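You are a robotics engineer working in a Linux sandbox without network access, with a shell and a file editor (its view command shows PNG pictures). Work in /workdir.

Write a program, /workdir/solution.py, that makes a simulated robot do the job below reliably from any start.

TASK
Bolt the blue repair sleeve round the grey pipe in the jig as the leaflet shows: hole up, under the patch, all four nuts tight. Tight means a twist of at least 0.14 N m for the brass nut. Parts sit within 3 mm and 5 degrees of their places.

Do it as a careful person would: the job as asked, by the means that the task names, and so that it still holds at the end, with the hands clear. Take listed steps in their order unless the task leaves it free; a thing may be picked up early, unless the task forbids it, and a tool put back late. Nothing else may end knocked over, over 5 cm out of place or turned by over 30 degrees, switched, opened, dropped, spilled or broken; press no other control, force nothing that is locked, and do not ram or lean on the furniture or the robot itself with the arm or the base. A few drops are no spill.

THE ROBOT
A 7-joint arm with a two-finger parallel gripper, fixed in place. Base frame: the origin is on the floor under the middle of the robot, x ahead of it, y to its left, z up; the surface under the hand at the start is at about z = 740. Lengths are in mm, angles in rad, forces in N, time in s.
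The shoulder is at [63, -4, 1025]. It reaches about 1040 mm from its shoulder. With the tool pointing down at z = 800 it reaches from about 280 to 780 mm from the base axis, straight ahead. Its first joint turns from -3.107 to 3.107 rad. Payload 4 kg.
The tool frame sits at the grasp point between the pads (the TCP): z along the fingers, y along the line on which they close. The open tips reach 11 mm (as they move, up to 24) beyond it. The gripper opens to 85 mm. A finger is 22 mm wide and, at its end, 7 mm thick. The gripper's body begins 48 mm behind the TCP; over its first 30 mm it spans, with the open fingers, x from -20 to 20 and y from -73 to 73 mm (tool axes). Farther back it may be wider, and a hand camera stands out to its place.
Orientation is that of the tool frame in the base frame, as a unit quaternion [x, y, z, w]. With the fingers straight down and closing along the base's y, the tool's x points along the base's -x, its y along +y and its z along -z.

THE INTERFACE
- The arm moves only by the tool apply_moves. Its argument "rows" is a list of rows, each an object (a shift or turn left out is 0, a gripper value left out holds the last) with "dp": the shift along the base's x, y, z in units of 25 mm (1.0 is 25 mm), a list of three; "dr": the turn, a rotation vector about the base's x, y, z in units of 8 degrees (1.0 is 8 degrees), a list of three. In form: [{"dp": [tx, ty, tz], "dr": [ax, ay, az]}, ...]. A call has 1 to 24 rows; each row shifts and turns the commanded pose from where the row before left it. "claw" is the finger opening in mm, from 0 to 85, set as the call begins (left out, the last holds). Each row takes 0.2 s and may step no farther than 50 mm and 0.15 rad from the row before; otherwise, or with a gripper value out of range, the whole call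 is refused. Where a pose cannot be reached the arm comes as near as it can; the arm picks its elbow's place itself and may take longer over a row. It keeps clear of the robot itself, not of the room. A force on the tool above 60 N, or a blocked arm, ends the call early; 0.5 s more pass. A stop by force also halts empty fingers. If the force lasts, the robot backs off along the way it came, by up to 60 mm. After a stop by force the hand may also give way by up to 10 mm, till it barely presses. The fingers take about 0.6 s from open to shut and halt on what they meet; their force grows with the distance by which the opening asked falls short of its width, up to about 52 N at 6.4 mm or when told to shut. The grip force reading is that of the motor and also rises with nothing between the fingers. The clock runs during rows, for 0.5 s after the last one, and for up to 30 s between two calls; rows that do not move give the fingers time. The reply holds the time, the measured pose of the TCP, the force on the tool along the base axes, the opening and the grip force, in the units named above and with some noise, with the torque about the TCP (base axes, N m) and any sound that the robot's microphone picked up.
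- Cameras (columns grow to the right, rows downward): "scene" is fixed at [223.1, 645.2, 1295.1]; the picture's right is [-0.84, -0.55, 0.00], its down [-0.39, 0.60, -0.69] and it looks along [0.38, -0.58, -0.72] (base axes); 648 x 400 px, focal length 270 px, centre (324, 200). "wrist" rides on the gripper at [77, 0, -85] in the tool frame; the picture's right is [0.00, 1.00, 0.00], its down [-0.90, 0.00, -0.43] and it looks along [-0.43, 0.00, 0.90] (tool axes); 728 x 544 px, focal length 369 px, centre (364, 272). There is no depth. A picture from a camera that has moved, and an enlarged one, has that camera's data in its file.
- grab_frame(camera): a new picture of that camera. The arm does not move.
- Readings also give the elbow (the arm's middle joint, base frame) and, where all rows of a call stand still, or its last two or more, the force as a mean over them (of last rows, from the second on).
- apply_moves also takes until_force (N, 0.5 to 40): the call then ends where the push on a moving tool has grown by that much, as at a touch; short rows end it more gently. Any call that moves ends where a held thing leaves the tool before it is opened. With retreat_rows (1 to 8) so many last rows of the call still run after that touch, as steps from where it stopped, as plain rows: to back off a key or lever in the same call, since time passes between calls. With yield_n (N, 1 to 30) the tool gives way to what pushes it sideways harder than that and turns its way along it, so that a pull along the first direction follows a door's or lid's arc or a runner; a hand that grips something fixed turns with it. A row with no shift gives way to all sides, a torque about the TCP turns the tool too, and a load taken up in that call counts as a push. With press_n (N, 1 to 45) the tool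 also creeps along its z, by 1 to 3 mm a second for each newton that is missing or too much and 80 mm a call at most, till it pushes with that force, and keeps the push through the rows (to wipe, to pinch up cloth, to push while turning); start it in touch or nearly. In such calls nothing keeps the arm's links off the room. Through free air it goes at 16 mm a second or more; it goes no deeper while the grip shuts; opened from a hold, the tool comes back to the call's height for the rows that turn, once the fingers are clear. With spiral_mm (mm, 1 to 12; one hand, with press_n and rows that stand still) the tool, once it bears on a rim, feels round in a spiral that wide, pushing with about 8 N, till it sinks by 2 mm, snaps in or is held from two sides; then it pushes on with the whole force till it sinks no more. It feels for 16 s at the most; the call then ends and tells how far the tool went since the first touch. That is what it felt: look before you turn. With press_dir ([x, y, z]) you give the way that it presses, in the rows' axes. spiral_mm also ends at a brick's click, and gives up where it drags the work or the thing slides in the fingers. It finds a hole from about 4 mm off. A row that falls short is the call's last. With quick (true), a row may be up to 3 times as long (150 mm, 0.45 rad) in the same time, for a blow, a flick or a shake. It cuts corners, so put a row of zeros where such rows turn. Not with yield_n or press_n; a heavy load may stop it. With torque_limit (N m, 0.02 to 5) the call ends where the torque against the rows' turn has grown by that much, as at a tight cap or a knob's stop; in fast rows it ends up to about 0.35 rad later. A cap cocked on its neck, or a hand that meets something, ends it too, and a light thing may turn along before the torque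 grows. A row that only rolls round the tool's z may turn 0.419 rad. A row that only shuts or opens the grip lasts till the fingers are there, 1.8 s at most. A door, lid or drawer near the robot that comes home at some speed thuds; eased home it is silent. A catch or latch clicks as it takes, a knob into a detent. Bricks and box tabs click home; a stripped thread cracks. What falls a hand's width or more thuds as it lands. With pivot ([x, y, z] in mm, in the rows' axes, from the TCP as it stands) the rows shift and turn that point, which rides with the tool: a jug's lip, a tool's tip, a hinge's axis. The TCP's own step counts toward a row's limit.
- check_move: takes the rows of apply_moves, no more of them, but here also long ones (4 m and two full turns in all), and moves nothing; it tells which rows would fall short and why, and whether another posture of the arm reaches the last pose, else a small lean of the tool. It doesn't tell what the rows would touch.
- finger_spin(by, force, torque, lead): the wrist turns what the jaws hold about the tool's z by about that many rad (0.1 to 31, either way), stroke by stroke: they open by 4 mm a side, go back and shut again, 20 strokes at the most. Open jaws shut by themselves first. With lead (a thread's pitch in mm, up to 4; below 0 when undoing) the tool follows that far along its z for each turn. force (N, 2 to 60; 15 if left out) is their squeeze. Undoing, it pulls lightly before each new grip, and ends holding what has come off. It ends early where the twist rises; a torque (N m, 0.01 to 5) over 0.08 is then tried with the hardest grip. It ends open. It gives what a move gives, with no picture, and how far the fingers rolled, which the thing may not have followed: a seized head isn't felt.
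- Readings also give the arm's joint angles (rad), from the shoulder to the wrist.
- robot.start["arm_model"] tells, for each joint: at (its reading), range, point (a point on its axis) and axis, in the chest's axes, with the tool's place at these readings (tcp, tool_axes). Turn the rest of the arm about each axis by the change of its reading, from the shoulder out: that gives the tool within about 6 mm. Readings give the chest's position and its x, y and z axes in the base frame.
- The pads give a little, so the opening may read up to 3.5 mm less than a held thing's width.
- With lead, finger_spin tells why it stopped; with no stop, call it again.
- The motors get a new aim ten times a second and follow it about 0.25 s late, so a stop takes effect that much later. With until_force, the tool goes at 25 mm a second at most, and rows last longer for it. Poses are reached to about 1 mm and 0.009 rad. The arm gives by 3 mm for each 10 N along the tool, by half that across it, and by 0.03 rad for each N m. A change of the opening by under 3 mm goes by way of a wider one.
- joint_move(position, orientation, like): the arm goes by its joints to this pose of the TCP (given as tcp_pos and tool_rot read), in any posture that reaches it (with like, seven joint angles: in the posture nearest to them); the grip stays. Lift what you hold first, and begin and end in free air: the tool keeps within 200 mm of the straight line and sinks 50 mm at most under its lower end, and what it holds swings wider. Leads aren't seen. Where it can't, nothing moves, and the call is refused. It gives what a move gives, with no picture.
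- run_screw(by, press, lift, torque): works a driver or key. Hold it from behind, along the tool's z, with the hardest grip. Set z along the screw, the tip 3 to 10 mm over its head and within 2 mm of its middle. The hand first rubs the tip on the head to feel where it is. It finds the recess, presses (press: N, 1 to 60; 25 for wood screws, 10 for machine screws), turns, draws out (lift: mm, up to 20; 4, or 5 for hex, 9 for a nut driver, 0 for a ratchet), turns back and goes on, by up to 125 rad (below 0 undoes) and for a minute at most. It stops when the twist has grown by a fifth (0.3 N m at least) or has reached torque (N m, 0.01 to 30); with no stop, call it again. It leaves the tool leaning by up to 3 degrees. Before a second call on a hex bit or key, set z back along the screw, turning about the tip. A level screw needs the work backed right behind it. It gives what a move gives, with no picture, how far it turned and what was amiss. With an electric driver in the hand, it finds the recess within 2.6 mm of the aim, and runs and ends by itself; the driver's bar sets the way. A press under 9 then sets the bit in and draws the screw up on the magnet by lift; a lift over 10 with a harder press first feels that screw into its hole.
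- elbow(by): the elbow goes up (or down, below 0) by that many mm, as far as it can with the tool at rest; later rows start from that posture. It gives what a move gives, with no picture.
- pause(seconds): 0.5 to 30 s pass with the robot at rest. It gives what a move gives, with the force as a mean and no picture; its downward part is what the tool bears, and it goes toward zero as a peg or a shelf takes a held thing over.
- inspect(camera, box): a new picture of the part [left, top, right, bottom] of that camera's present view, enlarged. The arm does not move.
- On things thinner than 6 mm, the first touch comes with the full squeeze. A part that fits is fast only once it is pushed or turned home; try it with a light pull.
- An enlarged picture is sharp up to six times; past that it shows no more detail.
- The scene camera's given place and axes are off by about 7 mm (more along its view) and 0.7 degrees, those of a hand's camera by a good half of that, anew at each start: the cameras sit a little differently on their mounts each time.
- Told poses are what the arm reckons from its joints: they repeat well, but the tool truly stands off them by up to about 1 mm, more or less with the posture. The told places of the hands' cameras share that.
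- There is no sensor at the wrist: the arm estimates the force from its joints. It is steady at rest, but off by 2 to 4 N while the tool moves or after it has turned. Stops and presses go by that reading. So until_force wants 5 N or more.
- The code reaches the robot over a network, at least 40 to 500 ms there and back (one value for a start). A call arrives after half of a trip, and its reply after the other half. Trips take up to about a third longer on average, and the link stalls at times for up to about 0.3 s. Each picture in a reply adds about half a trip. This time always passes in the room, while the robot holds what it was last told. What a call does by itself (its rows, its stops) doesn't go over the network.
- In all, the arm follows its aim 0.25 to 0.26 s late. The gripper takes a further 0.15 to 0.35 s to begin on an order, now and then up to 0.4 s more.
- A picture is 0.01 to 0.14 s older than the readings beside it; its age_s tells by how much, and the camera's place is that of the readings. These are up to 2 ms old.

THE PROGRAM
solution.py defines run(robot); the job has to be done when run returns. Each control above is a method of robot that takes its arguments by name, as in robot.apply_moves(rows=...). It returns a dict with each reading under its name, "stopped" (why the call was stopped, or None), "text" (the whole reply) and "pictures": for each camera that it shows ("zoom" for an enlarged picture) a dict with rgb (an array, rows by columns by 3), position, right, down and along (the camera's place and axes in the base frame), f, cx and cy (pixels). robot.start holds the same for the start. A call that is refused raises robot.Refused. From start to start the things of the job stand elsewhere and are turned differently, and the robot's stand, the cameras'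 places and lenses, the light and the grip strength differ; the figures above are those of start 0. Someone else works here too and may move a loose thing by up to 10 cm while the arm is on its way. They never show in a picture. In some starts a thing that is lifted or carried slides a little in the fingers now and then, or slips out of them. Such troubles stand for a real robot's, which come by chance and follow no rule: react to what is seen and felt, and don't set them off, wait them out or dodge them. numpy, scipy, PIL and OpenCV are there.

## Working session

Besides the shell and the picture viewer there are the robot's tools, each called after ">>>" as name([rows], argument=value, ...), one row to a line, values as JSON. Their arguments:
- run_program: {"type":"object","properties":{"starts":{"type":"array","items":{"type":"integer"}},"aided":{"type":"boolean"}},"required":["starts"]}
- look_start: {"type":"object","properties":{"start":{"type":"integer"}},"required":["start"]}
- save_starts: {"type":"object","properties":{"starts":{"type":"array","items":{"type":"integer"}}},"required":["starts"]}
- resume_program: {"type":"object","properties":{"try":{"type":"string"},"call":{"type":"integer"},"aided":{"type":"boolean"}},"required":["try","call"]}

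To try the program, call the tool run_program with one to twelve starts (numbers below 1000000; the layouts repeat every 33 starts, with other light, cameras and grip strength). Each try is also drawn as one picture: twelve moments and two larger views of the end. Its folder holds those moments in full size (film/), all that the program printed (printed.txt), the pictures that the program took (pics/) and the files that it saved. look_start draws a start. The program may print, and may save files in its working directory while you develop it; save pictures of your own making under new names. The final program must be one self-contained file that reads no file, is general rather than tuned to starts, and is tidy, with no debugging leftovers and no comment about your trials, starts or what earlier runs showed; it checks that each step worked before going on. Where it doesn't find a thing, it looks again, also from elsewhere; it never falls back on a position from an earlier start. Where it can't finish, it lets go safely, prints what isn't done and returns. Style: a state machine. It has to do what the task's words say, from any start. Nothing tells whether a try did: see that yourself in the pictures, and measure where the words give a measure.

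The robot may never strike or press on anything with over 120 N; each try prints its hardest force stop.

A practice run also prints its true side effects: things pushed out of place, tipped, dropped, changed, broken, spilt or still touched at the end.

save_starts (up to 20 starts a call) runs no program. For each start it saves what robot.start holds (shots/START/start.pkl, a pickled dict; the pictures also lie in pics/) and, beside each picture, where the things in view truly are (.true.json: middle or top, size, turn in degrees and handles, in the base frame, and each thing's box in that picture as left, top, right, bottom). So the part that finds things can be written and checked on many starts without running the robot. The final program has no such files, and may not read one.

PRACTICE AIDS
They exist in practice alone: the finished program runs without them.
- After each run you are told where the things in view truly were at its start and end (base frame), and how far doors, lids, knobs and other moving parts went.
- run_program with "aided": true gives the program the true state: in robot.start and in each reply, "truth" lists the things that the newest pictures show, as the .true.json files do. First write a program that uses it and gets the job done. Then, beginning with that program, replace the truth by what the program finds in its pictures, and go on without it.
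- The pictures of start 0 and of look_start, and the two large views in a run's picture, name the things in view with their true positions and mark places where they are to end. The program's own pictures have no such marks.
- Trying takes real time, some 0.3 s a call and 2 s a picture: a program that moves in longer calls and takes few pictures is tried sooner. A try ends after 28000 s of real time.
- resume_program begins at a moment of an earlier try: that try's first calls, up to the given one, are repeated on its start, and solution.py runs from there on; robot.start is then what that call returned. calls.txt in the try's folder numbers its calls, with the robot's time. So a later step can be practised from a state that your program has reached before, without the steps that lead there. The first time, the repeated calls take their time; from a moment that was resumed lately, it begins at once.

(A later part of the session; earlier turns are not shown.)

View /workdir/pics/m.png

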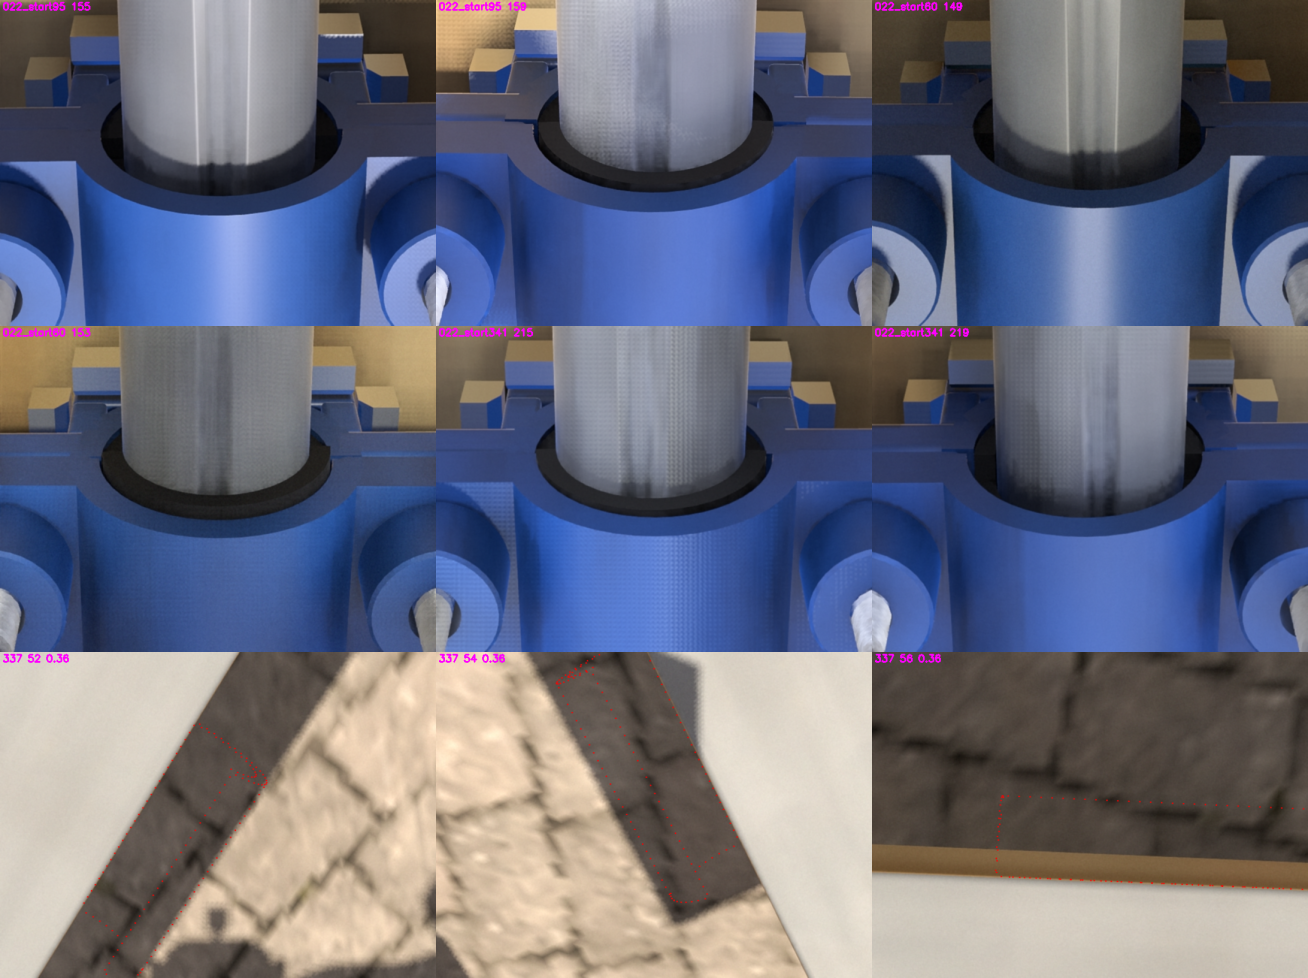

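```bash
cd /workdir; cat src/h_job.py
```

```text
# ---------------------------------------------------------------- the job

PITCH = 1.25
THREAD = STUD_TOP - AXIS_HEIGHT - BOSS_TOP - WASHER_HEIGHT
SNUG, TIGHT = 0.06, 0.25
MOST_TRUED = 18 * DEG
PATIENCE = 12

# By how many degrees a part may be tipped when it is put aside, best first: for small parts, and for the others.
TIPS = [(0, 180), (-30, 30, -150, 150), (-90, 90)], [(0,), (0, -30, 30), (-90, 90), (180,)]


def turned(place, step):
    """The pose turned about its z by every multiple of `step` degrees."""
    return [place @ turn(yaw * DEG * Z) for yaw in range(0, 360, step)]


def unroll(name, grip):
    """The turn that sets a part under the fingers that hold it: the pipe may be put down at any roll."""
    return turn(np.arctan2(-grip.hold[1, 2], -grip.hold[2, 2]) * X * (name == "pipe"))


class Job:
    """The state machine: each state is a method that does one step, checks it and gives the next state."""

    def __init__(self, robot):
        self.arm = Arm(robot)
        self.bench = Bench(self.arm)
        self.hand = Hand(self.bench)
        self.mishaps = (Trouble, robot.Refused)
        self.troubles = Counter()
        self.untried = list(NUTS)
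        self.trued = 0.0
        self.tucks = 0

    def run(self):
        state = self.survey
        while state:
            try:
                state = state()
            except self.mishaps as trouble:
                print(f"{state.__name__}: {trouble}")
                self.troubles[self.at_work()] += 4 if isinstance(trouble, Stuck) else 1
                state = self.recover if self.troubles[self.at_work()] < PATIENCE else self.give_up

    # ---- what is done and what is left

    def seat(self, name):
        """The pose of a part in the finished sleeve."""
        if name in ("lower shell", "pipe", "patch"):
            return self.bench.places["jig"] @ shift(z=PLATE_TOP + AXIS_HEIGHT * (name != "lower shell"))
        lower = self.bench.places["lower shell"]
        axis = flat(*lower[:2, 3], self.bench.level + PLATE_TOP + AXIS_HEIGHT, yaw_of(lower))
        if name == "upper shell":
            return axis
        return axis @ shift(*STUDS[int(name[-1]) - 1], BOSS_TOP + WASHER_HEIGHT * (name in NUTS) + standing(name))

    def seated(self, name):
        if name not in self.bench.places:
            return False
        off = inverse(self.seat(name)) @ self.bench.places[name]
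        if name not in PARTS:
            return np.linalg.norm(off[:2, 3]) < 5 and abs(off[2, 3]) < 2.2
        return np.linalg.norm(off[:3, 3]) < 2.5 and max(angle_between(off[:3, 2], Z), abs(off[1, 0])) < 3.5 * DEG

    def left(self):
        """The parts that are still to be fitted, in their order."""
        return list(dropwhile(self.seated, PARTS + WASHERS + NUTS))

    def at_work(self):
        return (*self.left(), *self.untried, None)[0]

    # ---- plans

    def seating(self, name):
        """A plan that takes a part to its seat; a washer may go on tilted, where the arm reaches no farther."""
        def goals(grip):
            for seat in turned(self.seat(name), 180 if name in PARTS else 15):
                if name in WASHERS and grip.press:
                    seat = self.arm.within_reach(seat @ grip.hold, seat[:3, 3]) @ inverse(grip.hold)
                yield seat @ unroll(name, grip)

        return self.hand.plan(name, goals, grips_of(kind_of(name)))

    def parking(self, name):
        """A plan that puts a part aside, out of the way or to be gripped anew, and as near upright as it can."""
        def goals(grip):
            for tip, axis in product(tips, (X, Y) if name == "patch" else (X,)):
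                stance = resting(name, tip * DEG * axis) @ unroll(name, grip)
                if (stance @ grip.hold)[2, 2] < -0.5:
                    fall = max(1 - lowest(hand_at(stance @ grip.hold, grip.width)), 0)
                    if fall < (1 if abs(tip) == 90 else 12):
                        yield from filter(self.hand.fresh, spots @ raised(stance, fall - standing(name)))

        bench, kind = self.bench, kind_of(name)
        grips = [grip._replace(drop=0, cost=grip.cost + 70 * np.sum(lean_of(bench.places[name] @ grip.hold) ** 2))
                 for grip in grips_of(kind) + grips_of(kind, makeshift=True)]
        places = bench.bare_places(name)[:5]
        if name == "pipe" and "pipe rest" in bench.places:
            places = [bench.places["pipe rest"] @ shift(x, 0, REST_HEIGHT) for x in (-20, 20)] + places
        for tips, place in product(TIPS[name in PARTS], places):
            spots = turned(place, 180 if name in PARTS and tips == (0,) else 15)
            plan = self.hand.plan(name, goals, grips)
            if plan:
                return plan
        return None

    def rolling(self, seat, wanted):
        """A plan that rolls the seated pipe by as much of the wanted angle as one grip allows."""
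        ends = [grip for grip in grips_of("pipe") if abs(grip.hold[0, 2]) < 0.01
                and grip.hold[0, 3] * grip.hold[0, 0] < -40]
        for step in np.unique(np.minimum(abs(wanted), np.arange(80, 0, -10) * DEG))[::-1] * np.sign(wanted):
            grips = [grip._replace(cost=grip.cost + 10 * angle_between((turn(step * X) @ grip.hold)[:3, 2], -Z))
                     for grip in ends]
            plan = self.hand.plan("pipe", lambda grip: [seat @ turn(step * X)], grips)
            if plan:
                return plan
        return None

    def spinning(self, name, places):
        """A plan that holds a nut squarely at one of the places, or aslant if the arm reaches them in no other way."""
        grips = [grip._replace(cost=5 * grip.cost) for grip in grips_of("nut")]
        square = [grip for grip in grips if grip.hold[2, 2] < -0.99]
        in_reach = any(self.arm.reaches(place @ grip.hold) for place, grip in product(places, square))
        return self.hand.plan(name, lambda grip: places, square if in_reach else grips)

    # ---- steps that several states share

    def install(self, name):
        """Puts a part in its seat, by way of a bare place if no one grip serves for both taking and seating it."""
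        for _ in range(6):
            self.bench.find(name)
            if self.seated(name):
                return
            self.hand.transfer(name, lambda: self.seating(name) or self.parking(name), self.hand.put)
        raise Trouble(f"the {name} is not in its seat")

    def over_pipe(self, *alongs):
        """Looks down on the seated pipe; gives its seat, and how to read its wall at each of those ways along it."""
        def lookout(seat):
            return arm.within_reach(seat @ pointing(0, place=(-48, 0, 75)))

        arm, bench = self.arm, self.bench
        seat = min(turned(self.seat("pipe"), 180), key=lambda seat: abs(arm.roll(lookout(seat))))
        others, stretches = bench.around("pipe", seat), []
        bench.travel(lookout(seat), 60)
        if not bench.confirm("pipe", seat, leeway(SHAPES["pipe"], 3)):
            raise Trouble("the pipe is not in its seat")
        for along in alongs:
            view = arm.look(apply(seat @ shift(along), list(product((-14, 14), (-14, 14), (0, 14)))))
            pipe = fit(SHAPES["pipe"], bench.places["pipe"], [view], (0, 1, 0.1, 0, 0, 0.005), others)[1]
            stretches.append((pipe @ shift(along), view, others))
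        return seat, stretches

    def into_mouth(self, mouth):
        """Looks into the end of the sleeve at the mouth's x; gives how far the patch and the pipe are off that way."""
        arm, bench = self.arm, self.bench
        bench.travel(arm.within_reach(mouth @ pointing(0, place=(53, 0, 75))), 60)
        if not bench.confirm("pipe", mouth, leeway(SHAPES["pipe"], 3)):
            raise Trouble("the pipe is not in its seat")
        view = arm.look(apply(mouth, [(33, 0, PIPE_RADIUS)]))
        return patch_end(mouth, view) - SHAPES["patch"].bounds[1][0], (inverse(mouth) @ bench.places["pipe"])[0, 3]

    def start_nut(self, name):
        """Brings a nut onto its stud, unless it is there, and leaves the fingers round it."""
        bench, hand, top = self.bench, self.hand, raised(self.seat(name), THREAD)

        def on_stud():
            return sideways(bench.places[name], top) < 4 and bench.places[name][2, 3] < top[2, 3] + 1

        def planner():
            if on_stud():
                return self.spinning(name, [bench.places[name]])
            return self.spinning(name, turned(top, 15)) or self.parking(name)

        for _ in range(6):
            goal = hand.reach_for(name, planner)
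            if on_stud():
                return
            hand.take(name)
            hand.put(goal)
            if distance(goal, top) < 1 and abs(bench.in_hand[0, 3]) < 1.5 and abs(bench.in_hand[2, 2]) > 0.99:
                bench.note(name, self.arm.tool @ bench.in_hand)
                bench.held = None
                return
            hand.release(goal)
        raise Trouble(f"the {name} cannot be brought to its stud")

    def screw(self, name, torque):
        """Turns a nut down onto its washer, until it takes that torque; slanted fingers are centred more often."""
        self.start_nut(name)
        arm, bench = self.arm, self.bench
        stint = 31 if angle_between(arm.tool[:3, 2], -Z) < 5 * DEG else 7
        for _ in range(12):
            reply = arm.call("finger_spin", by=stint, force=20, lead=PITCH, torque=torque)
            turns = reply["fingers rolled"] / (2 * np.pi)
            height = max(bench.places[name][2, 3] - PITCH * turns, self.seat(name)[2, 3])
            tips = apply(arm.tool, tip_reach(self.hand.grip.width) * Z)
            if not bench.confirm(name, flat(*tips[:2], height, heading_of(arm.tool)), (3, 3, 3, 0, 0, 0.5)):
                raise Trouble(f"the {name} is not on its stud")
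            if "twist" in (reply["stopped"] or ""):
                if not self.seated(name):
                    raise Trouble(f"the {name} binds above its washer")
                self.hand.let_go()
                return
            arm.move(shift(*(bench.places[name][:3, 3] - 2.5 * Z - tips)) @ arm.aim)
        raise Trouble(f"the {name} does not come tight")

    # ---- the states

    def survey(self):
        self.bench.home()
        self.bench.survey(70 + 4 * sum(self.troubles.values()) % 50)
        return self.clear_jig

    def clear_jig(self):
        """Puts aside the parts that lie on the jig or the lower shell too early; a stray patch would hide the hole."""
        bench, space = self.bench, Shape()
        space.box((-78, 78), (-45, 45), (PLATE_TOP, 80), 0)
        for name in reversed(PARTS):
            if name in bench.missing:
                bench.find(name)
        needed = [(space, bench.places["jig"]), (SHAPES["lower shell"], raised(bench.find("lower shell"), 8))]
        early = [name for k, name in enumerate(self.left()) if name in bench.places and (k or name == "patch")]
        for name in sorted(set(early) & set(PARTS), key=lambda name: -bench.places[name][2, 3]):
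            if clearance([(shape_of(name), bench.places[name])], needed, 1) < 0:
                self.hand.transfer(name, lambda: self.parking(name), self.hand.put)
        return self.lower_shell

    def lower_shell(self):
        self.install("lower shell")
        return self.pipe

    def pipe(self):
        self.install("pipe")
        return self.patch if self.seated("patch") else self.hole_up

    def hole_up(self):
        """Rolls the pipe, always the same way, until the hole shows, and then until it is on top."""
        for _ in range(18):
            seat, [stretch] = self.over_pipe(0)
            roll = hole_roll(*stretch)
            if roll is not None and abs(roll) < 2.5 * DEG and distance(self.bench.places["pipe"], seat) < 2:
                return self.patch
            wanted = -np.pi * np.sign(seat[1, 0]) if roll is None else -roll
            self.hand.transfer("pipe", lambda: self.rolling(seat, wanted), self.hand.twist)
        raise Stuck("the hole does not come up")

    def patch(self):
        self.install("patch")
        self.bench.verify("lower shell", self.bench.places["lower shell"], leeway(SHAPES["lower shell"], 1))
        return self.upper_shell if self.seated("lower shell") else self.clear_jig

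    def upper_shell(self):
        self.install("upper shell")
        return self.washers

    def washers(self):
        for name in WASHERS:
            self.install(name)
        return self.nuts

    def nuts(self):
        for name in NUTS:
            if not self.seated(name):
                self.screw(name, SNUG)
        return self.tighten

    def tighten(self):
        """Tightens the nuts, crosswise."""
        while self.untried:
            self.screw(self.untried[0], TIGHT)
            self.untried.pop(0)
        return self.true_up

    def true_up(self):
        """Turning the nuts can roll the pipe a little; its seam tells how far the hidden hole is from the top."""
        for _ in range(4):
            seat, stretches = self.over_pipe(-41, 41)
            roll = seam_roll(stretches) or 0.0
            wanted = np.clip(self.trued - roll, -MOST_TRUED, MOST_TRUED) - self.trued
            if abs(wanted) < 3.2 * DEG and abs((inverse(seat) @ self.bench.places["pipe"])[0, 3]) < 1.2:
                break
            self.hand.transfer("pipe", lambda: self.rolling(seat, wanted), self.hand.twist)
            self.trued += wanted
        return self.centre_patch

    def centre_patch(self):
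        """It can also shift the patch along the pipe; then the patch is drawn out with the pipe and pushed back."""
        mouths = sorted(turned(self.seat("pipe"), 180), key=lambda mouth: -mouth[:3, 0] @ self.arm.aim[:3, 0])
        patch, pipe, mouth = max(((*self.into_mouth(mouth), mouth) for mouth in mouths), key=score_of)
        if patch < 2.2 and patch - pipe < 1.8:
            return self.finish
        if self.tucks == 3:
            raise Stuck("the patch does not come to the middle")
        self.tucks, self.trued = self.tucks + 1, 0.0
        self.bench.note("pipe", mouth @ shift(pipe))
        self.hand.transfer("pipe", lambda: self.rolling(mouth @ shift(1.5), 0), self.hand.twist)
        self.hand.tuck(mouth)
        return self.true_up

    def finish(self):
        """Sees from all round that the bolted sleeve still sits in the jig, which leaves the hand high over it."""
        self.bench.doubt("upper shell")
        self.install("upper shell")
        print("The sleeve is bolted on.")

    def recover(self):
        """Empties the hand, and doubts the part at work and the loose one under it, which it may have knocked."""
        name = self.at_work()
        self.hand.empty()
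        if self.bench.chart is None:
            return self.survey
        if self.arm.joints[5] < 0:
            self.bench.home()
        self.bench.doubt(name)
        if name not in PARTS:
            return self.washers
        if name in PARTS[1:] and sideways(self.bench.find(name), self.seat(name)) > 50:
            self.bench.doubt(PARTS[PARTS.index(name) - 1])
        return self.clear_jig

    def give_up(self):
        for _ in range(3):
            with suppress(*self.mishaps):
                self.hand.empty()
                break
        print("Not done:", ", ".join([f"fitting the {name}" for name in self.left()]
                                     + [f"tightening the {name}" for name in self.untried]) or "the last checks")


def run(robot):
    Job(robot).run()
```

```bash
cd /workdir; cat src/c_vision.py
```

```text
# ---------------------------------------------------------------- pictures

def ramp(value, zero, one):
    return np.clip((value - zero) / (one - zero), 0, 1)


def blur(image, sigma):
    return cv2.GaussianBlur(image, (0, 0), sigma)


def sample(image, pixels, border=cv2.BORDER_REPLICATE):
    """The image at a two-dimensional array of (column, row) places."""
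    return np.float32(cv2.remap(image, np.float32(pixels), None, cv2.INTER_LINEAR, borderMode=border))


def grain(image, sigma, faint=6e-4):
    """The direction across edges as a double angle, of length near 1 on a clear edge and 0 elsewhere."""
    soft = blur(image, sigma)
    gx, gy = (cv2.Sobel(soft, cv2.CV_32F, *order) * sigma / 8 for order in ((1, 0), (0, 1)))
    xx, yy, xy = (gx * gx).sum(2), (gy * gy).sum(2), (gx * gy).sum(2)
    level = xx + yy
    return np.dstack([xx - yy, 2 * xy]) / (0.5 * level + 0.5 * cv2.dilate(level, np.ones((3, 3))) + faint)[..., None]


class Mount:
    """The wrist camera's place on the tool and its colour cast; all views share them, and so their calibration."""

    def __init__(self):
        self.told = self.pose = NOMINAL_MOUNT
        self.cast = np.zeros(3, np.float32)

    def balance(self, views):
        """Takes the commonest hue in wide views for grey."""
        logs = np.vstack([view.log[::8, ::8].reshape(-1, 3) for view in views])
        self.cast += np.median(logs - logs.mean(1, keepdims=True), axis=0)


class View:
    """A picture of the wrist camera."""

    def __init__(self, picture, told_tool, opening, mount):
        self.mount = mount
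        self.rgb = blur(np.asarray(picture["rgb"], np.uint8), 0.7)
        self.f = picture["f"]
        self.centre = np.array([picture["cx"], picture["cy"]]) - 0.5
        self.size = np.array(self.rgb.shape[1::-1])
        axes = Rotation.from_matrix(np.c_[picture["right"], picture["down"], picture["along"]]).as_matrix()
        self.told_camera, self.told_tool = pose(axes, picture["position"]), told_tool
        self.gripper = gripper_shape(round(opening, 1))
        self._grains = {}
        self._free = None

    @property
    def log(self):
        return cv2.LUT(self.rgb, np.log(np.arange(20, 276, dtype=np.float32))) - self.mount.cast

    @property
    def hand(self):
        return self.told_camera @ inverse(self.mount.told)

    @property
    def camera(self):
        return self.hand @ self.mount.pose

    def pixels(self, in_camera):
        return in_camera[..., :2] / np.maximum(in_camera[..., 2:], 1.0) * self.f + self.centre

    def project(self, points):
        return self.pixels(apply(inverse(self.camera), points))

    def scale(self, point):
        """Pixels per mm at that point."""
        return self.f / max(apply(inverse(self.camera), point)[2], 30.0)

    def in_frame(self, pixels):
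        return ((pixels > 3) & (pixels < self.size - 4)).all(-1)

    def past_gripper(self, pixels):
        """Which pixels lie in the picture and well clear of the gripper's outline."""
        if self._free is None or self._free[0] is not self.mount.pose:
            free = np.ones(self.rgb.shape[:2], np.uint8)
            for corners in self.gripper.corners:
                outline = self.pixels(apply(inverse(self.mount.pose), corners))
                cv2.fillConvexPoly(free, cv2.convexHull(outline.round().astype(np.int32)), 0)
            slack = 41 if self.mount.pose is self.mount.told else 7
            self._free = (self.mount.pose, cv2.erode(free, np.ones((slack, slack), np.uint8)))
        at = np.clip(pixels.round().astype(int), 0, self.size - 1)
        return self.in_frame(pixels) & (self._free[1][at[..., 1], at[..., 0]] > 0)

    def grain(self, pixels, slack):
        """The edge directions at the pixels, gathered from about `slack` pixels round them."""
        level = int(np.clip(round(np.log2(max(slack, 1.0))), 0, 4))
        if level not in self._grains:
            edges = grain(self.log, 0.8 + 0.2 * level, 3e-4)
            self._grains[level] = np.uint8(128.5 + 127 * blur(edges, 0.6 * 2 ** level))
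        return (sample(self._grains[level], pixels) - 128) / 127

    def edge_offsets(self, pixels, normals, reach):
        """For each pixel, the way along its normal to the likeliest edge, and whether there is one."""
        step = max(1.0, reach / 12)
        count = int(np.ceil(reach / step)) + 2
        ways = np.arange(-count, count + 1) * step
        lines = pixels[:, None] + normals[:, None] * ways[None, :, None]
        beside = normals[:, None, ::-1] * [-1, 1]
        profile = sum(sample(self.rgb, lines + k * beside) for k in (-1.5, 0, 1.5)) / 3
        slope = np.linalg.norm(profile[:, 2:] - profile[:, :-2], axis=2) / 2
        slope *= 140 / (profile.mean((1, 2))[:, None] + 30)
        before, here, after = slope[:, :-2], slope[:, 1:-1], slope[:, 2:]
        peak = (here > before) & (here >= after) & (here > 3.5)
        way = ways[2:-2] + step * np.where(peak, 0.5 * (before - after) / (before - 2 * here + after - 1e-6), 0)
        merit = peak * np.sqrt(np.minimum(here, 40)) * np.exp(-2 * (way / reach) ** 2)
        best = merit.argmax(1)[:, None]
        return np.take_along_axis(way, best, 1)[:, 0], merit.max(1) > 0


# ---------------------------------------------------------------- fitting shapes to pictures

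def visible_edges(view, shape, seen, others):
    """The edge rows of a shape at pose `seen` in the camera's frame that nothing hides, with pixels and normals."""
    eye = inverse(seen)[:3, 3]
    rows = shape.seen_from(eye)
    pixels = view.pixels(apply(seen, rows[:, :3]))
    rows = rows[view.in_frame(pixels) if shape is view.gripper else view.past_gripper(pixels)]
    rows = rows[shape.sight(eye, rows[:, :3]) == 1]
    if shape.relief < 1:
        rows[shape.sight(eye, 2 * rows[:, :3] - eye) < 1, 6] *= shape.relief
    for other, place in others:
        into = inverse(place) @ view.camera
        rows = rows[other.sight(into[:3, 3], apply(into @ seen, rows[:, :3])) == 1]
    pixels = view.pixels(apply(seen, rows[:, :3]))
    tangents = view.pixels(apply(seen, rows[:, :3] + 0.1 * rows[:, 3:6])) - pixels
    return rows, pixels, unit(tangents[:, ::-1] * [-1, 1])


def adjust(terms, spread, reaches):
    """Robust least squares on edge distances.

    A term is (view, shape, others, seen), where seen(x) is the shape's pose in the camera's frame.
    `spread` is the prior spread of each unknown, `reaches` how far to seek edges in each round, in mm.
    """
    spread = np.maximum(spread, 1e-6)
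    x = np.zeros(len(spread))
    for reach in reaches:
        errors, slopes, weights = [], [], []
        for view, shape, others, seen in terms:
            rows, pixels, normals = visible_edges(view, shape, seen(x), others)
            if len(rows) < 5:
                continue
            span = max(2.5, reach * view.f / np.median(apply(seen(x), rows[:, :3])[:, 2]))
            way, found = view.edge_offsets(pixels, normals, span)
            noise = max(0.4, 0.2 * span)
            moved = [view.pixels(apply(seen(x + dx), rows[:, :3])) - pixels for dx in 1e-4 * np.eye(len(x))]
            slopes.append(np.sum(np.array(moved) * normals, 2).T / (1e-4 * noise))
            errors.append(-way / noise)
            weights.append(found * rows[:, 6] ** 2)
        if not errors:
            break
        error, slope, weight = np.concatenate(errors), np.vstack(slopes), np.concatenate(weights)
        dx = np.zeros(len(x))
        for _ in range(8):
            weighted = slope.T * (0.3 * weight / (1 + (error + slope @ dx) ** 2) ** 1.5)
            dx = -np.linalg.solve(weighted @ slope + np.diag(spread ** -2), weighted @ error + x / spread ** 2)
        x += dx
    return x


def agreement(shape, places, views, others=(), slack=0.0):
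    """How well the pictures' edges follow the shape at each of some nearby poses, from 0 to about 1."""
    places = np.asarray(places)
    total, weight = np.zeros(len(places)), 0.0
    for view in views:
        seen = inverse(view.camera) @ places
        rows = visible_edges(view, shape, seen[0], others)[0]
        stride = 1 + len(rows) * len(places) // 60000
        rows = rows[::stride]
        if len(rows):
            points = apply_each(seen, rows[:, :3])
            pixels = view.pixels(points)
            t = unit(view.pixels(points + 0.1 * rows[:, 3:6] @ seen[:, :3, :3].transpose(0, 2, 1)) - pixels)
            found = view.grain(pixels, slack * view.scale(places[0, :3, 3]))
            match = found[..., 0] * (t[..., 1] ** 2 - t[..., 0] ** 2) - found[..., 1] * 2 * t[..., 0] * t[..., 1]
            total += stride * (match * view.in_frame(pixels)) @ rows[:, 6]
            weight += stride * rows[:, 6].sum()
    return total / max(weight, 0.15 * shape.edges[:, 6].sum())


def in_frame_of(frame, place):
    """A function from six small numbers to `place` shifted and turned by them in the axes of `frame`, or its own."""
    frame = place if frame is None else frame
    local = inverse(frame) @ place
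    return lambda six: frame @ nudge(six) @ local


def intrusion(shape, places, others):
    """How much is taken off the score of each pose for reaching into other things."""
    points = apply_each(places, shape.sketch)
    depths = np.zeros(points.shape[:2])
    for other, there in others:
        local = apply(inverse(there), points)
        near = (np.abs(local - other.bounds[0]) < other.bounds[1]).all(2)
        depths[near] = np.maximum(depths[near], -other.gap(local[near]))
    return 0.03 * np.maximum(depths.max(1) - 2, 0)


def home_in(shape, place, views, spread, others=(), frame=None, rounds=5):
    """A coarse search within `spread` of a pose: round by round, new trial poses are bred from the best."""
    random, moved = np.random.default_rng(0), in_frame_of(frame, place)
    size = np.abs(shape.edges[:, :2]).max()
    slack = min(0.25 * max(*spread[:3], size * max(spread[3:])), 0.12 * size, 2.0)
    trials = np.vstack([np.zeros(6), random.uniform(-1, 1, (80 * rounds, 6))])
    for k in range(rounds):
        places = moved(trials * spread)
        scores = agreement(shape, [place, *places], views, others, slack * 0.3 ** (k / rounds))[1:]
        best = trials[np.argsort(intrusion(shape, places, others) - scores)[:4 * rounds]]
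        a, b, c = best[random.integers(len(best), size=(3, 150))]
        trials = np.vstack([best, np.clip(a + 0.5 * (b - c) + random.normal(0, 0.1 * 0.8 ** k, a.shape), -1.2, 1.2)])
    return moved(best[0] * spread)


def score_of(found):
    return found[0]


def fit(shape, place, views, spread, others=(), frame=None, reaches=(2.0, 1.2, 0.7, 0.5)):
    """The agreement and the pose, near `place`, that suit the pictures best."""
    moved = in_frame_of(frame, place)
    terms = [(view, shape, others, lambda x, into=inverse(view.camera): into @ moved(x)) for view in views]
    place = moved(adjust(terms, spread, reaches))
    return float(agreement(shape, [place], views, others)[0]), place


def recognise(shape, guess, views, spread, others=(), frame=None, rounds=5):
    """The score and the pose of a shape that lies within `spread` of a guess."""
    starts = (guess, home_in(shape, guess, views, spread, others, frame, rounds))
    fits = [fit(shape, start, views, np.divide(spread, 3), others, frame) for start in starts]
    return max(((score - intrusion(shape, place[None], others)[0], place) for score, place in fits), key=score_of)


def leeway(shape, across, up=0.15, tilt=0.0):
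    """The spread of a pose whose points may lie that many mm off: across, up, and by tilting."""
    length, width = np.abs(shape.wire[:, :2]).max(0)
    return np.array([across, across, up, tilt / width, tilt / length, across / max(length, width)])


def locate(shape, guess, views, others, across, up):
    """The score and the pose of a thing that most likely lies level, but may lean on something."""
    level = recognise(shape, flat(*guess[:3, 3], yaw_of(guess)), views, leeway(shape, across, up), others)
    leaning = recognise(shape, guess, views, leeway(shape, across, up, up), others, rounds=10)
    return leaning if leaning[0] > level[0] + 0.03 else level


def calibrate(jig, views):
    """Sets the camera's place on the tool from views of the jig and the fingers; gives the jig's pose."""
    mount = views[0].mount
    fingers = views[0].gripper
    moved = home_in(fingers, views[0].hand, views[:1], (10, 10, 20, 0, 0, 0), frame=views[0].camera, rounds=10)
    mount.pose = inverse(moved) @ views[0].camera
    jig = home_in(SHAPES["jig"], jig, views, (10, 10, 4, 0, 0, 0.03))
    start, terms = mount.pose, []
    for k, view in enumerate(views):
        def jig_seen(x, k=k, hand=view.hand):
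            camera = shift(*x[10 + 3 * k:13 + 3 * k]) @ hand @ nudge(x[:6]) @ start
            return inverse(camera) @ jig @ flat(*x[6:10])
        terms.append((view, SHAPES["jig"], (), jig_seen))
        terms.append((view, view.gripper, (), lambda x: inverse(nudge(x[:6]) @ start)))
    spread = [2, 2, 2, 0.02, 0.02, 0.02, 5, 5, 5, 0.03] + [0.05] * 3 * len(views)
    x = adjust(terms, np.array(spread), (4, 3, 2, 1.5, 1, 0.7, 0.5, 0.5))
    mount.pose = nudge(x[:6]) @ start
    return jig @ flat(*x[6:10])


# ---------------------------------------------------------------- finding things on the bench

def colours(log):
    """How much each pixel of a log picture looks like each material."""
    warm = log[..., 0] - log[..., 2] + 0.04
    green = log[..., 1] - (log[..., 0] + log[..., 2]) / 2
    light = log.mean(-1)
    around = blur(cv2.dilate(blur(light, 2), np.ones((21, 21))), 5)
    grey = ramp(np.abs(warm + 0.05), 0.36, 0.22) * ramp(np.abs(green), 0.15, 0.08)
    glare = ramp(log[..., 0], 5.45, 5.55)
    return {"wood": ramp(warm + glare * (warm - 0.04), 0.22, 0.4) * ramp(green, -0.15, -0.05),
            "blue": ramp(warm, -0.28, -0.55) * ramp(green, -0.3, -0.18),
            "red": ramp(warm, 0.3, 0.6) * ramp(green, -0.12, -0.25),
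            "black": grey * ramp(around - light, 0.4, 0.8) * ramp(light, 4.9, 4.5),
            "grey": grey}


def bareness(log):
    """How much each pixel looks like bare bench."""
    return np.minimum(1 - np.linalg.norm(grain(log, 1.0), axis=2), colours(log)["grey"])


class Chart:
    """Views laid flat on a level plane over the bench; rows run along x and columns along y."""
    CELL = 2.0

    def __init__(self, views, height, spots, margin):
        low, high = np.min(spots, axis=0) - margin, np.max(spots, axis=0) + margin
        ticks = [np.arange(low[k], high[k], self.CELL, dtype=np.float32) for k in (0, 1)]
        self.points = np.dstack(np.meshgrid(*ticks, np.float32(height), indexing="ij"))
        self.layers = []
        for view in views:
            pixels = view.project(self.points)
            steep = ramp(unit(view.camera[:3, 3] - self.points)[..., 2], 0.5, 1.0) ** 2
            soft = blur(view.log, max(0.3, 0.35 * self.CELL * view.f / (view.camera[2, 3] - height)))
            self.layers.append(np.float16(np.dstack([sample(soft, pixels), steep * view.past_gripper(pixels)])))
< truncated lines 310-335 >
...abs(local[..., 0]) < apart[0]) & (np.abs(local[..., 1]) < apart[1])
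            merits[np.abs(wrap(yaws - yaws[k], np.pi))[:, None, None] < apart[2] * near] = 0
        return found

    def blobs(self, colour, length, width, slot, count):
        """Where a rectangle of that colour stands out, with a slot of another colour down its middle."""
        image = self.mean(lambda log: colours(log)[colour])
        face, grown = length * (width - slot), (length + 16) * (width + 16)

        def merit(yaw):
            whole, middle = (length * size * self.under(image, length, size, yaw) for size in (width, slot))
            inside = whole - middle
            border = grown * self.under(image, length + 16, width + 16, yaw) - inside
            return inside / face - border / (grown - face)

        return self.peaks(merit, np.arange(0, 180, 7.5) * DEG, count, (length / 2, width / 2, 28 * DEG))

    def heaps(self, colour, size, count):
        """Where there is much of that colour, in whatever shape."""
        image = blur(self.mean(lambda log: colours(log)[colour]), size / 4 / self.CELL)
        return self.peaks(lambda yaw: image, np.zeros(1), count, (size, size, np.pi))

    def bars(self, length, width, count):
        """Where a grey band has an edge along each of its sides."""
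        grey = self.mean(lambda log: colours(log)["grey"] - colours(log)["black"])
        edges = self.mean(lambda log: grain(log, 0.7))

        def merit(yaw):
            along = edges @ np.float32([np.cos(2 * yaw), -np.sin(2 * yaw)])
            sides = [self.under(along, length, 10, yaw, side * (width - 3) / 2) for side in SIDES]
            return np.minimum(*sides) * ramp(self.under(grey, length, width - 8, yaw), 0.55, 0.9)

        return self.peaks(merit, np.arange(0, 180, 3.0) * DEG, count, (length / 3, width / 2, 20 * DEG))


# The coloured face of a thing: its size, a slot down its middle, and its height over the thing's origin.
Face = namedtuple("Face", "colour length width slot height")
FACES = {"jig": Face("wood", 235, 100, 0, 10), "peg board": Face("wood", 164, 76, 0, 14),
         "pipe rest": Face("wood", 140, 42, 0, 10), "wrench": Face("red", 96, 16, 0, 118),
         "lower shell": Face("blue", 60, 83, 32, 22), "upper shell": Face("blue", 60, 83, 0, 14),
         "pipe": Face("grey", 200, 27, 0, 5), "patch": Face("black", 56, 33, 0, 10)}

# How a fallen part may have come to rest: its roll, its pitch, and the span and the step of its yaws, in degrees.
SHELL_STANCES = [(0, 0, 180, 10), (30, 0, 360, 10), (95, 0, 360, 10), (180, 0, 180, 10), (0, 90, 360, 10)]
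STANCES = {"washer": [(0, 0, 1, 1), (35, 0, 360, 45), (70, 0, 360, 30)],
           "nut": [(0, 0, 60, 20), (90, 0, 180, 20), (38, 0, 360, 40), (0, 38, 360, 40)],
           "patch": [(0, 0, 180, 10), (50, 0, 360, 10), (110, 0, 360, 10), (168, 0, 360, 10), (0, 90, 360, 15)],
           "lower shell": SHELL_STANCES, "upper shell": SHELL_STANCES}


def best_views(shape, place, views, count):
    """The views that show most of a shape."""
    points, middle = apply(place, shape.edges[::5, :3]), place[:3, 3]
    shares = np.array([view.past_gripper(view.project(points)).mean() for view in views])
    merits = shares ** 2 * [view.scale(middle) * unit(view.camera[:3, 3] - middle)[2] ** 2 for view in views]
    return [views[k] for k in np.argsort(-merits)[:count] if shares[k] > 0.3]


def paint(face, place, views):
    """How well a face has the right colour, from 0 to 1."""
    middle = apply(place, face.height * Z)
    chart = Chart(views, middle[2], [middle], face.length / 2 + 40)
    x, y, _ = np.abs(apply(inverse(flat(*middle, yaw_of(place))), chart.points)).transpose(2, 0, 1)
    inside = (x < face.length / 2 - 3) & (y < face.width / 2 - 4) & (y >= 0.6 * face.slot)
    return ramp(chart.mean(lambda log: colours(log)[face.colour])[inside].mean(), 0.1, 0.55)


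def glimpses(points, views, others):
    """Yields for each view the log colours at the points, and which of them it sees."""
    for view in views:
        pixels = view.project(points)
        free = sight(view.camera[:3, 3], points, others) == 1
        yield sample(view.log, pixels[None])[0], free & view.past_gripper(pixels)


def overlap(shape, place, others, gap):
    """The share of a shape's bulk that comes nearer to other things than the gap."""
    cores = apply(place, [corners.mean(0) for corners in shape.corners])
    gaps = np.min([other.gap(apply(inverse(there), cores)) for other, there in others], axis=0)
    return np.average(gaps < gap, weights=[np.ptp(corners, axis=0).prod() for corners in shape.corners])


def plausibility(kind, place, views, others):
    """From 1 down to 0 for a large thing that would be inside another, a buried patch or a pipe that is not grey."""
    shape = SHAPES[kind]
    if overlap(shape, place, others, -1.5 if place[2, 2] > 0.9 else 0.5) > 0.45:
        return 0.0
    if kind == "patch":
        shown = [sight(view.camera[:3, 3], apply(place, shape.sketch), others) == 1 for view in views]
        return ramp(np.mean(shown), 0.15, 0.5)
    if kind == "pipe":
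        back = apply(place, list(product(range(-95, 96, 4), (-7, -3, 3, 7), [12])))
        grey = np.concatenate([colours(log[None])["grey"][0, seen] for log, seen in glimpses(back, views, others)])
        return ramp(grey.sum() / (len(grey) + 1), 0.7, 0.92)
    return 1.0


def credit(kind, found, views, others):
    """Marks down a large thing that is not plausible, and a small part that would fit aside too or is blue.

    A bare boss is blue; some blue is allowed for a leaning part, which mirrors the sleeve.
    """
    score, place = found
    if kind in FACES:
        return score * plausibility(kind, place, views, others), place
    ring = np.array([apply(turn(yaw * DEG * Z), 6.5 * X) for yaw in range(0, 360, 5)])
    blue = [it for log, seen in glimpses(apply(place, ring), views, others)
            for it in log[seen] @ [-1, 0, 1] + 0.36 * place[2, 2] ** 2]
    aside = agreement(SHAPES[kind], [place, *(shift(*way) @ place for way in ring)], views, others)[1:]
    return (score - max(aside.max() - 0.25, 0)) * ramp(np.median(blue or 1), 0.71, 0.53), place


def detect_upright(kind, guess, views, others):
    """The score and the pose of a large thing that stands near a guess."""
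    found = recognise(SHAPES[kind], guess, views, leeway(SHAPES[kind], 13), others)
    score, place = credit(kind, found, views, others)
    return score * paint(FACES[kind], place, views), place


def detect_pipe(kind, guess, views, others):
    """The same for the pipe, lying level or sloping: first its sides are sought, and then its ends."""
    shape, found = SHAPES[kind], []
    for spread in ((0, 6, 2, 0, 0.02, 0.05), (0, 12, 9, 0, 0.08, 0.06), (0, 12, 20, 0, 0.3, 0.08)):
        place = home_in(shape, guess, views, spread, others, rounds=7)
        place = home_in(shape, place, views, (70, 0, 0, 0, 0, 0), others, rounds=2)
        found.append(credit(kind, recognise(shape, place, views, (4, 3, 4, 0, 0.04, 0.02), others), views, others))
    return max(found, key=score_of)


def detect_tumbled(kind, guess, views, others):
    """The same for a part at any tilt: trial poses are shaken till they fill the areas of its colour."""
    def merit(places):
        points, filled = apply_each(places, shape.sketch), 0
        for view, mask in zip(views, masks):
            pixels = view.project(points)
            spans = np.linalg.svd(pixels - pixels.mean(1, keepdims=True), compute_uv=False) / view.f
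            filled += spans.prod(1) ** 0.5 * (sample(mask, pixels, cv2.BORDER_CONSTANT).mean(1) - 0.4)
        return filled / (1 + 3 * intrusion(shape, places, others))

    shape, face, random, masks = SHAPES[kind], FACES[kind], np.random.default_rng(0), []
    for view in views:
        zoom = 0.5 / view.scale(guess[:3, 3])
        small = colours(cv2.resize(view.log, None, fx=zoom, fy=zoom, interpolation=cv2.INTER_AREA))[face.colour]
        small = cv2.morphologyEx(small, cv2.MORPH_CLOSE, np.ones((face.slot // 2 + 1,) * 2))
        masks.append(cv2.resize(small, None, fx=1 / zoom, fy=1 / zoom) ** 0.5)
    middle = shift(*shape.bounds[0])
    places, merits = raised(guess, 15) @ middle @ nudge(random.normal(0, 8, (400, 6))) @ inverse(middle), -np.inf
    for size in np.geomspace(1, 0.1, 100):
        trials = places @ middle @ nudge(random.normal(0, size, (400, 6)) * np.repeat([5, 0.3], 3)) @ inverse(middle)
        new = merit(trials)
        places, merits = np.where((new > merits)[:, None, None], trials, places), np.maximum(new, merits)
    best = sorted(places[merits > max(np.median(merits), 0)], key=lambda it: -agreement(shape, [it], views, others, 1))
    found = [recognise(shape, place, views, leeway(shape, 4, 4, 4), others, rounds=8) for place in best[:5]]
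    return max([(0.0, guess)] + [credit(kind, it, views, others) for it in found], key=score_of)


def detect_large(kind, views, level, spots, margin, others):
    """Yields the score and the pose for each likely place of a thing that shows by its colour or its shading."""
    def chart(lift=0):
        return Chart(views, level + standing(kind) + face.height + lift, spots, margin + face.length / 2)

    face = FACES[kind]
    if kind == "pipe":
        ranked = [it for lift in (0, 15, 30) for it in enumerate(chart(lift).bars(face.length, face.width, 8))]
        trials = [(detect_pipe, peak) for _, peak in sorted(ranked, key=score_of)]
    elif kind in STANCES:
        blobs, heaps = chart().blobs(*face[:4], 8), chart().heaps(face.colour, face.length, 3)
        trials = [*product([detect_upright], blobs), *product([detect_tumbled], blobs + heaps)]
    else:
        trials = product([detect_upright], chart().blobs(*face[:4], 20))
    for detector, peak in trials:
        guess = raised(peak, -face.height)
        near = best_views(SHAPES[kind], guess, views, 4)
        score, place = detector(kind, guess, near, others) if near else (0.0, guess)
        yield score, place
        if score > (0.44 if kind == "pipe" else 0.5):
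            return


def detect_fallen(kind, views, level, spots, margin, others):
    """The same for a part that is tried in every stance, all over the tops of the other things."""
    shape, guesses = SHAPES[kind], []
    stances = [turn(yaw * DEG * Z) @ resting(kind, (roll * DEG, pitch * DEG, 0))
               for roll, pitch, span, step in STANCES[kind] for yaw in range(0, span, step)]
    tile = np.array(list(product(np.arange(-14, 15, 2), np.arange(-14, 15, 2), [level])))
    taken = [place[:2, 3] for other, place in others if other is shape]
    low, high = np.min(spots, axis=0) - margin, np.max(spots, axis=0) + margin
    for x, y in product(*(np.arange(low[k] + 15, high[k] + 14, 30) for k in (0, 1))):
        eye, points = np.array([x, y, level + 2000]), tile + [x, y, 0]
        tops = eye + (points - eye) * sight(eye, points, others)[:, None]
        middle = shift(x, y, np.median(tops[:, 2]))
        wedged = cv2.dilate(tops[:, 2].reshape(15, 15), np.ones((7, 7))).ravel() - 7
        tops = np.vstack([tops, np.c_[tops[:, :2], wedged][wedged > tops[:, 2] + 3]])
        tops = [shift(*top) for top in tops if all(np.linalg.norm(top[:2] - spot) > 8 for spot in taken)]
        near = best_views(shape, middle, views, 3)
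        for stance in stances:
            places = np.array([middle, *tops]) @ stance
            scores = agreement(shape, places, near, (), 1.5 if kind in FACES else 0.9)[1:]
            guesses.append((scores.max() - 0.8 * np.percentile(scores, 95), places[1 + scores.argmax()]))
    tried = []
    for _, guess in sorted(guesses, key=score_of, reverse=True):
        if len(tried) < 0.4 * margin and sum(sideways(guess, other) < 8 for other in tried) < 3:
            tried.append(guess)
            near = best_views(shape, guess, views, 3)
            score, place = recognise(shape, guess, near, leeway(shape, 4, 4, 4), others, rounds=8)
            if all(np.linalg.norm(place[:2, 3] - spot) > 6 for spot in taken):
                yield credit(kind, (score, place), near, others)


def unrolled(pipe, view, others, xs, rolls):
    """The log picture of the pipe's wall laid flat, a row for each roll, and how well each point of it is seen."""
    x, roll = np.meshgrid(xs, rolls)
    outward = np.dstack([0 * x, -np.sin(roll), np.cos(roll)])
    points = apply(pipe, x[..., None] * X + PIPE_RADIUS * outward)
    eye, pixels = view.camera[:3, 3], view.project(points)
    weight = ramp(np.sum(unit(eye - points) * (outward @ pipe[:3, :3].T), 2), 0.35, 0.45) * view.past_gripper(pixels)
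    return sample(view.log, pixels), weight * (sight(eye, points.mean(1), others) == 1)[:, None]


def hole_roll(pipe, view, others):
    """The turn about the pipe's x from its z to the yellow ring round the hole; None if no ring shows."""
    step = 0.2
    rolls = np.linspace(-np.pi, np.pi, round(2 * np.pi * PIPE_RADIUS / step), endpoint=False)
    log, weight = unrolled(pipe, view, others, np.arange(-80, 81) * step, rolls)
    yellow = log[..., :2].mean(2) - log[..., 2]
    image = weight * ramp(yellow - np.percentile(yellow, 20, axis=1, keepdims=True), 0.1, 0.35)
    around, along = np.mgrid[-70:71, -60:61] * step
    off_ring = np.abs(np.hypot(PIPE_RADIUS * np.sin(around / PIPE_RADIUS), along) - RING_RADIUS)
    on, beside = ramp(off_ring, 1.0, 0.2), ramp(np.abs(off_ring - 2.2), 1.0, 0.2)
    image = np.pad(image, ((70, 70), (0, 0)), mode="wrap")
    match = cv2.filter2D(image, -1, on / on.sum() - beside / beside.sum())[70:-70, 60:-60].max(1)
    return rolls[match.argmax()] if match.max() > 0.15 else None


def seam_roll(stretches):
    """The same, if it is small, for the seam: a streaky strip through the hole, seen on stretches beside the sleeve."""
    rolls, middles, match = np.arange(-40, 40.1, 0.5), np.arange(-12, 12.1, 0.5), 0
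    apart = np.abs(middles[:, None] - rolls)
    strips = [(apart <= half, (apart > half) & (apart <= half + 8)) for half in (13, 16)]
    for stretch in stretches:
        log, _ = unrolled(*stretch, np.arange(-6, 6, 0.25), rolls * DEG)
        soft = cv2.GaussianBlur(log.mean(2), (0, 0), 4, sigmaY=1.5)
        streaks = np.abs(np.gradient(np.gradient(soft, axis=0), axis=0)) ** 0.5 + 1e-6
        streaks = np.mean(streaks / streaks.mean(0), axis=1)
        match += np.max([on @ streaks / on.sum(1) - beside @ streaks / beside.sum(1) for on, beside in strips], axis=0)
    return middles[match.argmax()] * DEG if match.max() > 0.25 * len(stretches) else None


def patch_end(mouth, view):
    """How far along the mouth's x the black patch covers the grey pipe; the blue sleeve is as dark in red light."""
    x, y = np.meshgrid(np.arange(23, 45, 0.1), np.arange(-4.5, 5, 0.5))
    log = sample(view.log, view.project(apply(mouth, np.dstack([x, y, np.sqrt(PIPE_RADIUS ** 2 - y ** 2)]))))
    return x[0, np.median(np.gradient(blur(log[..., 0], 2), axis=1), axis=0).argmax()]
```

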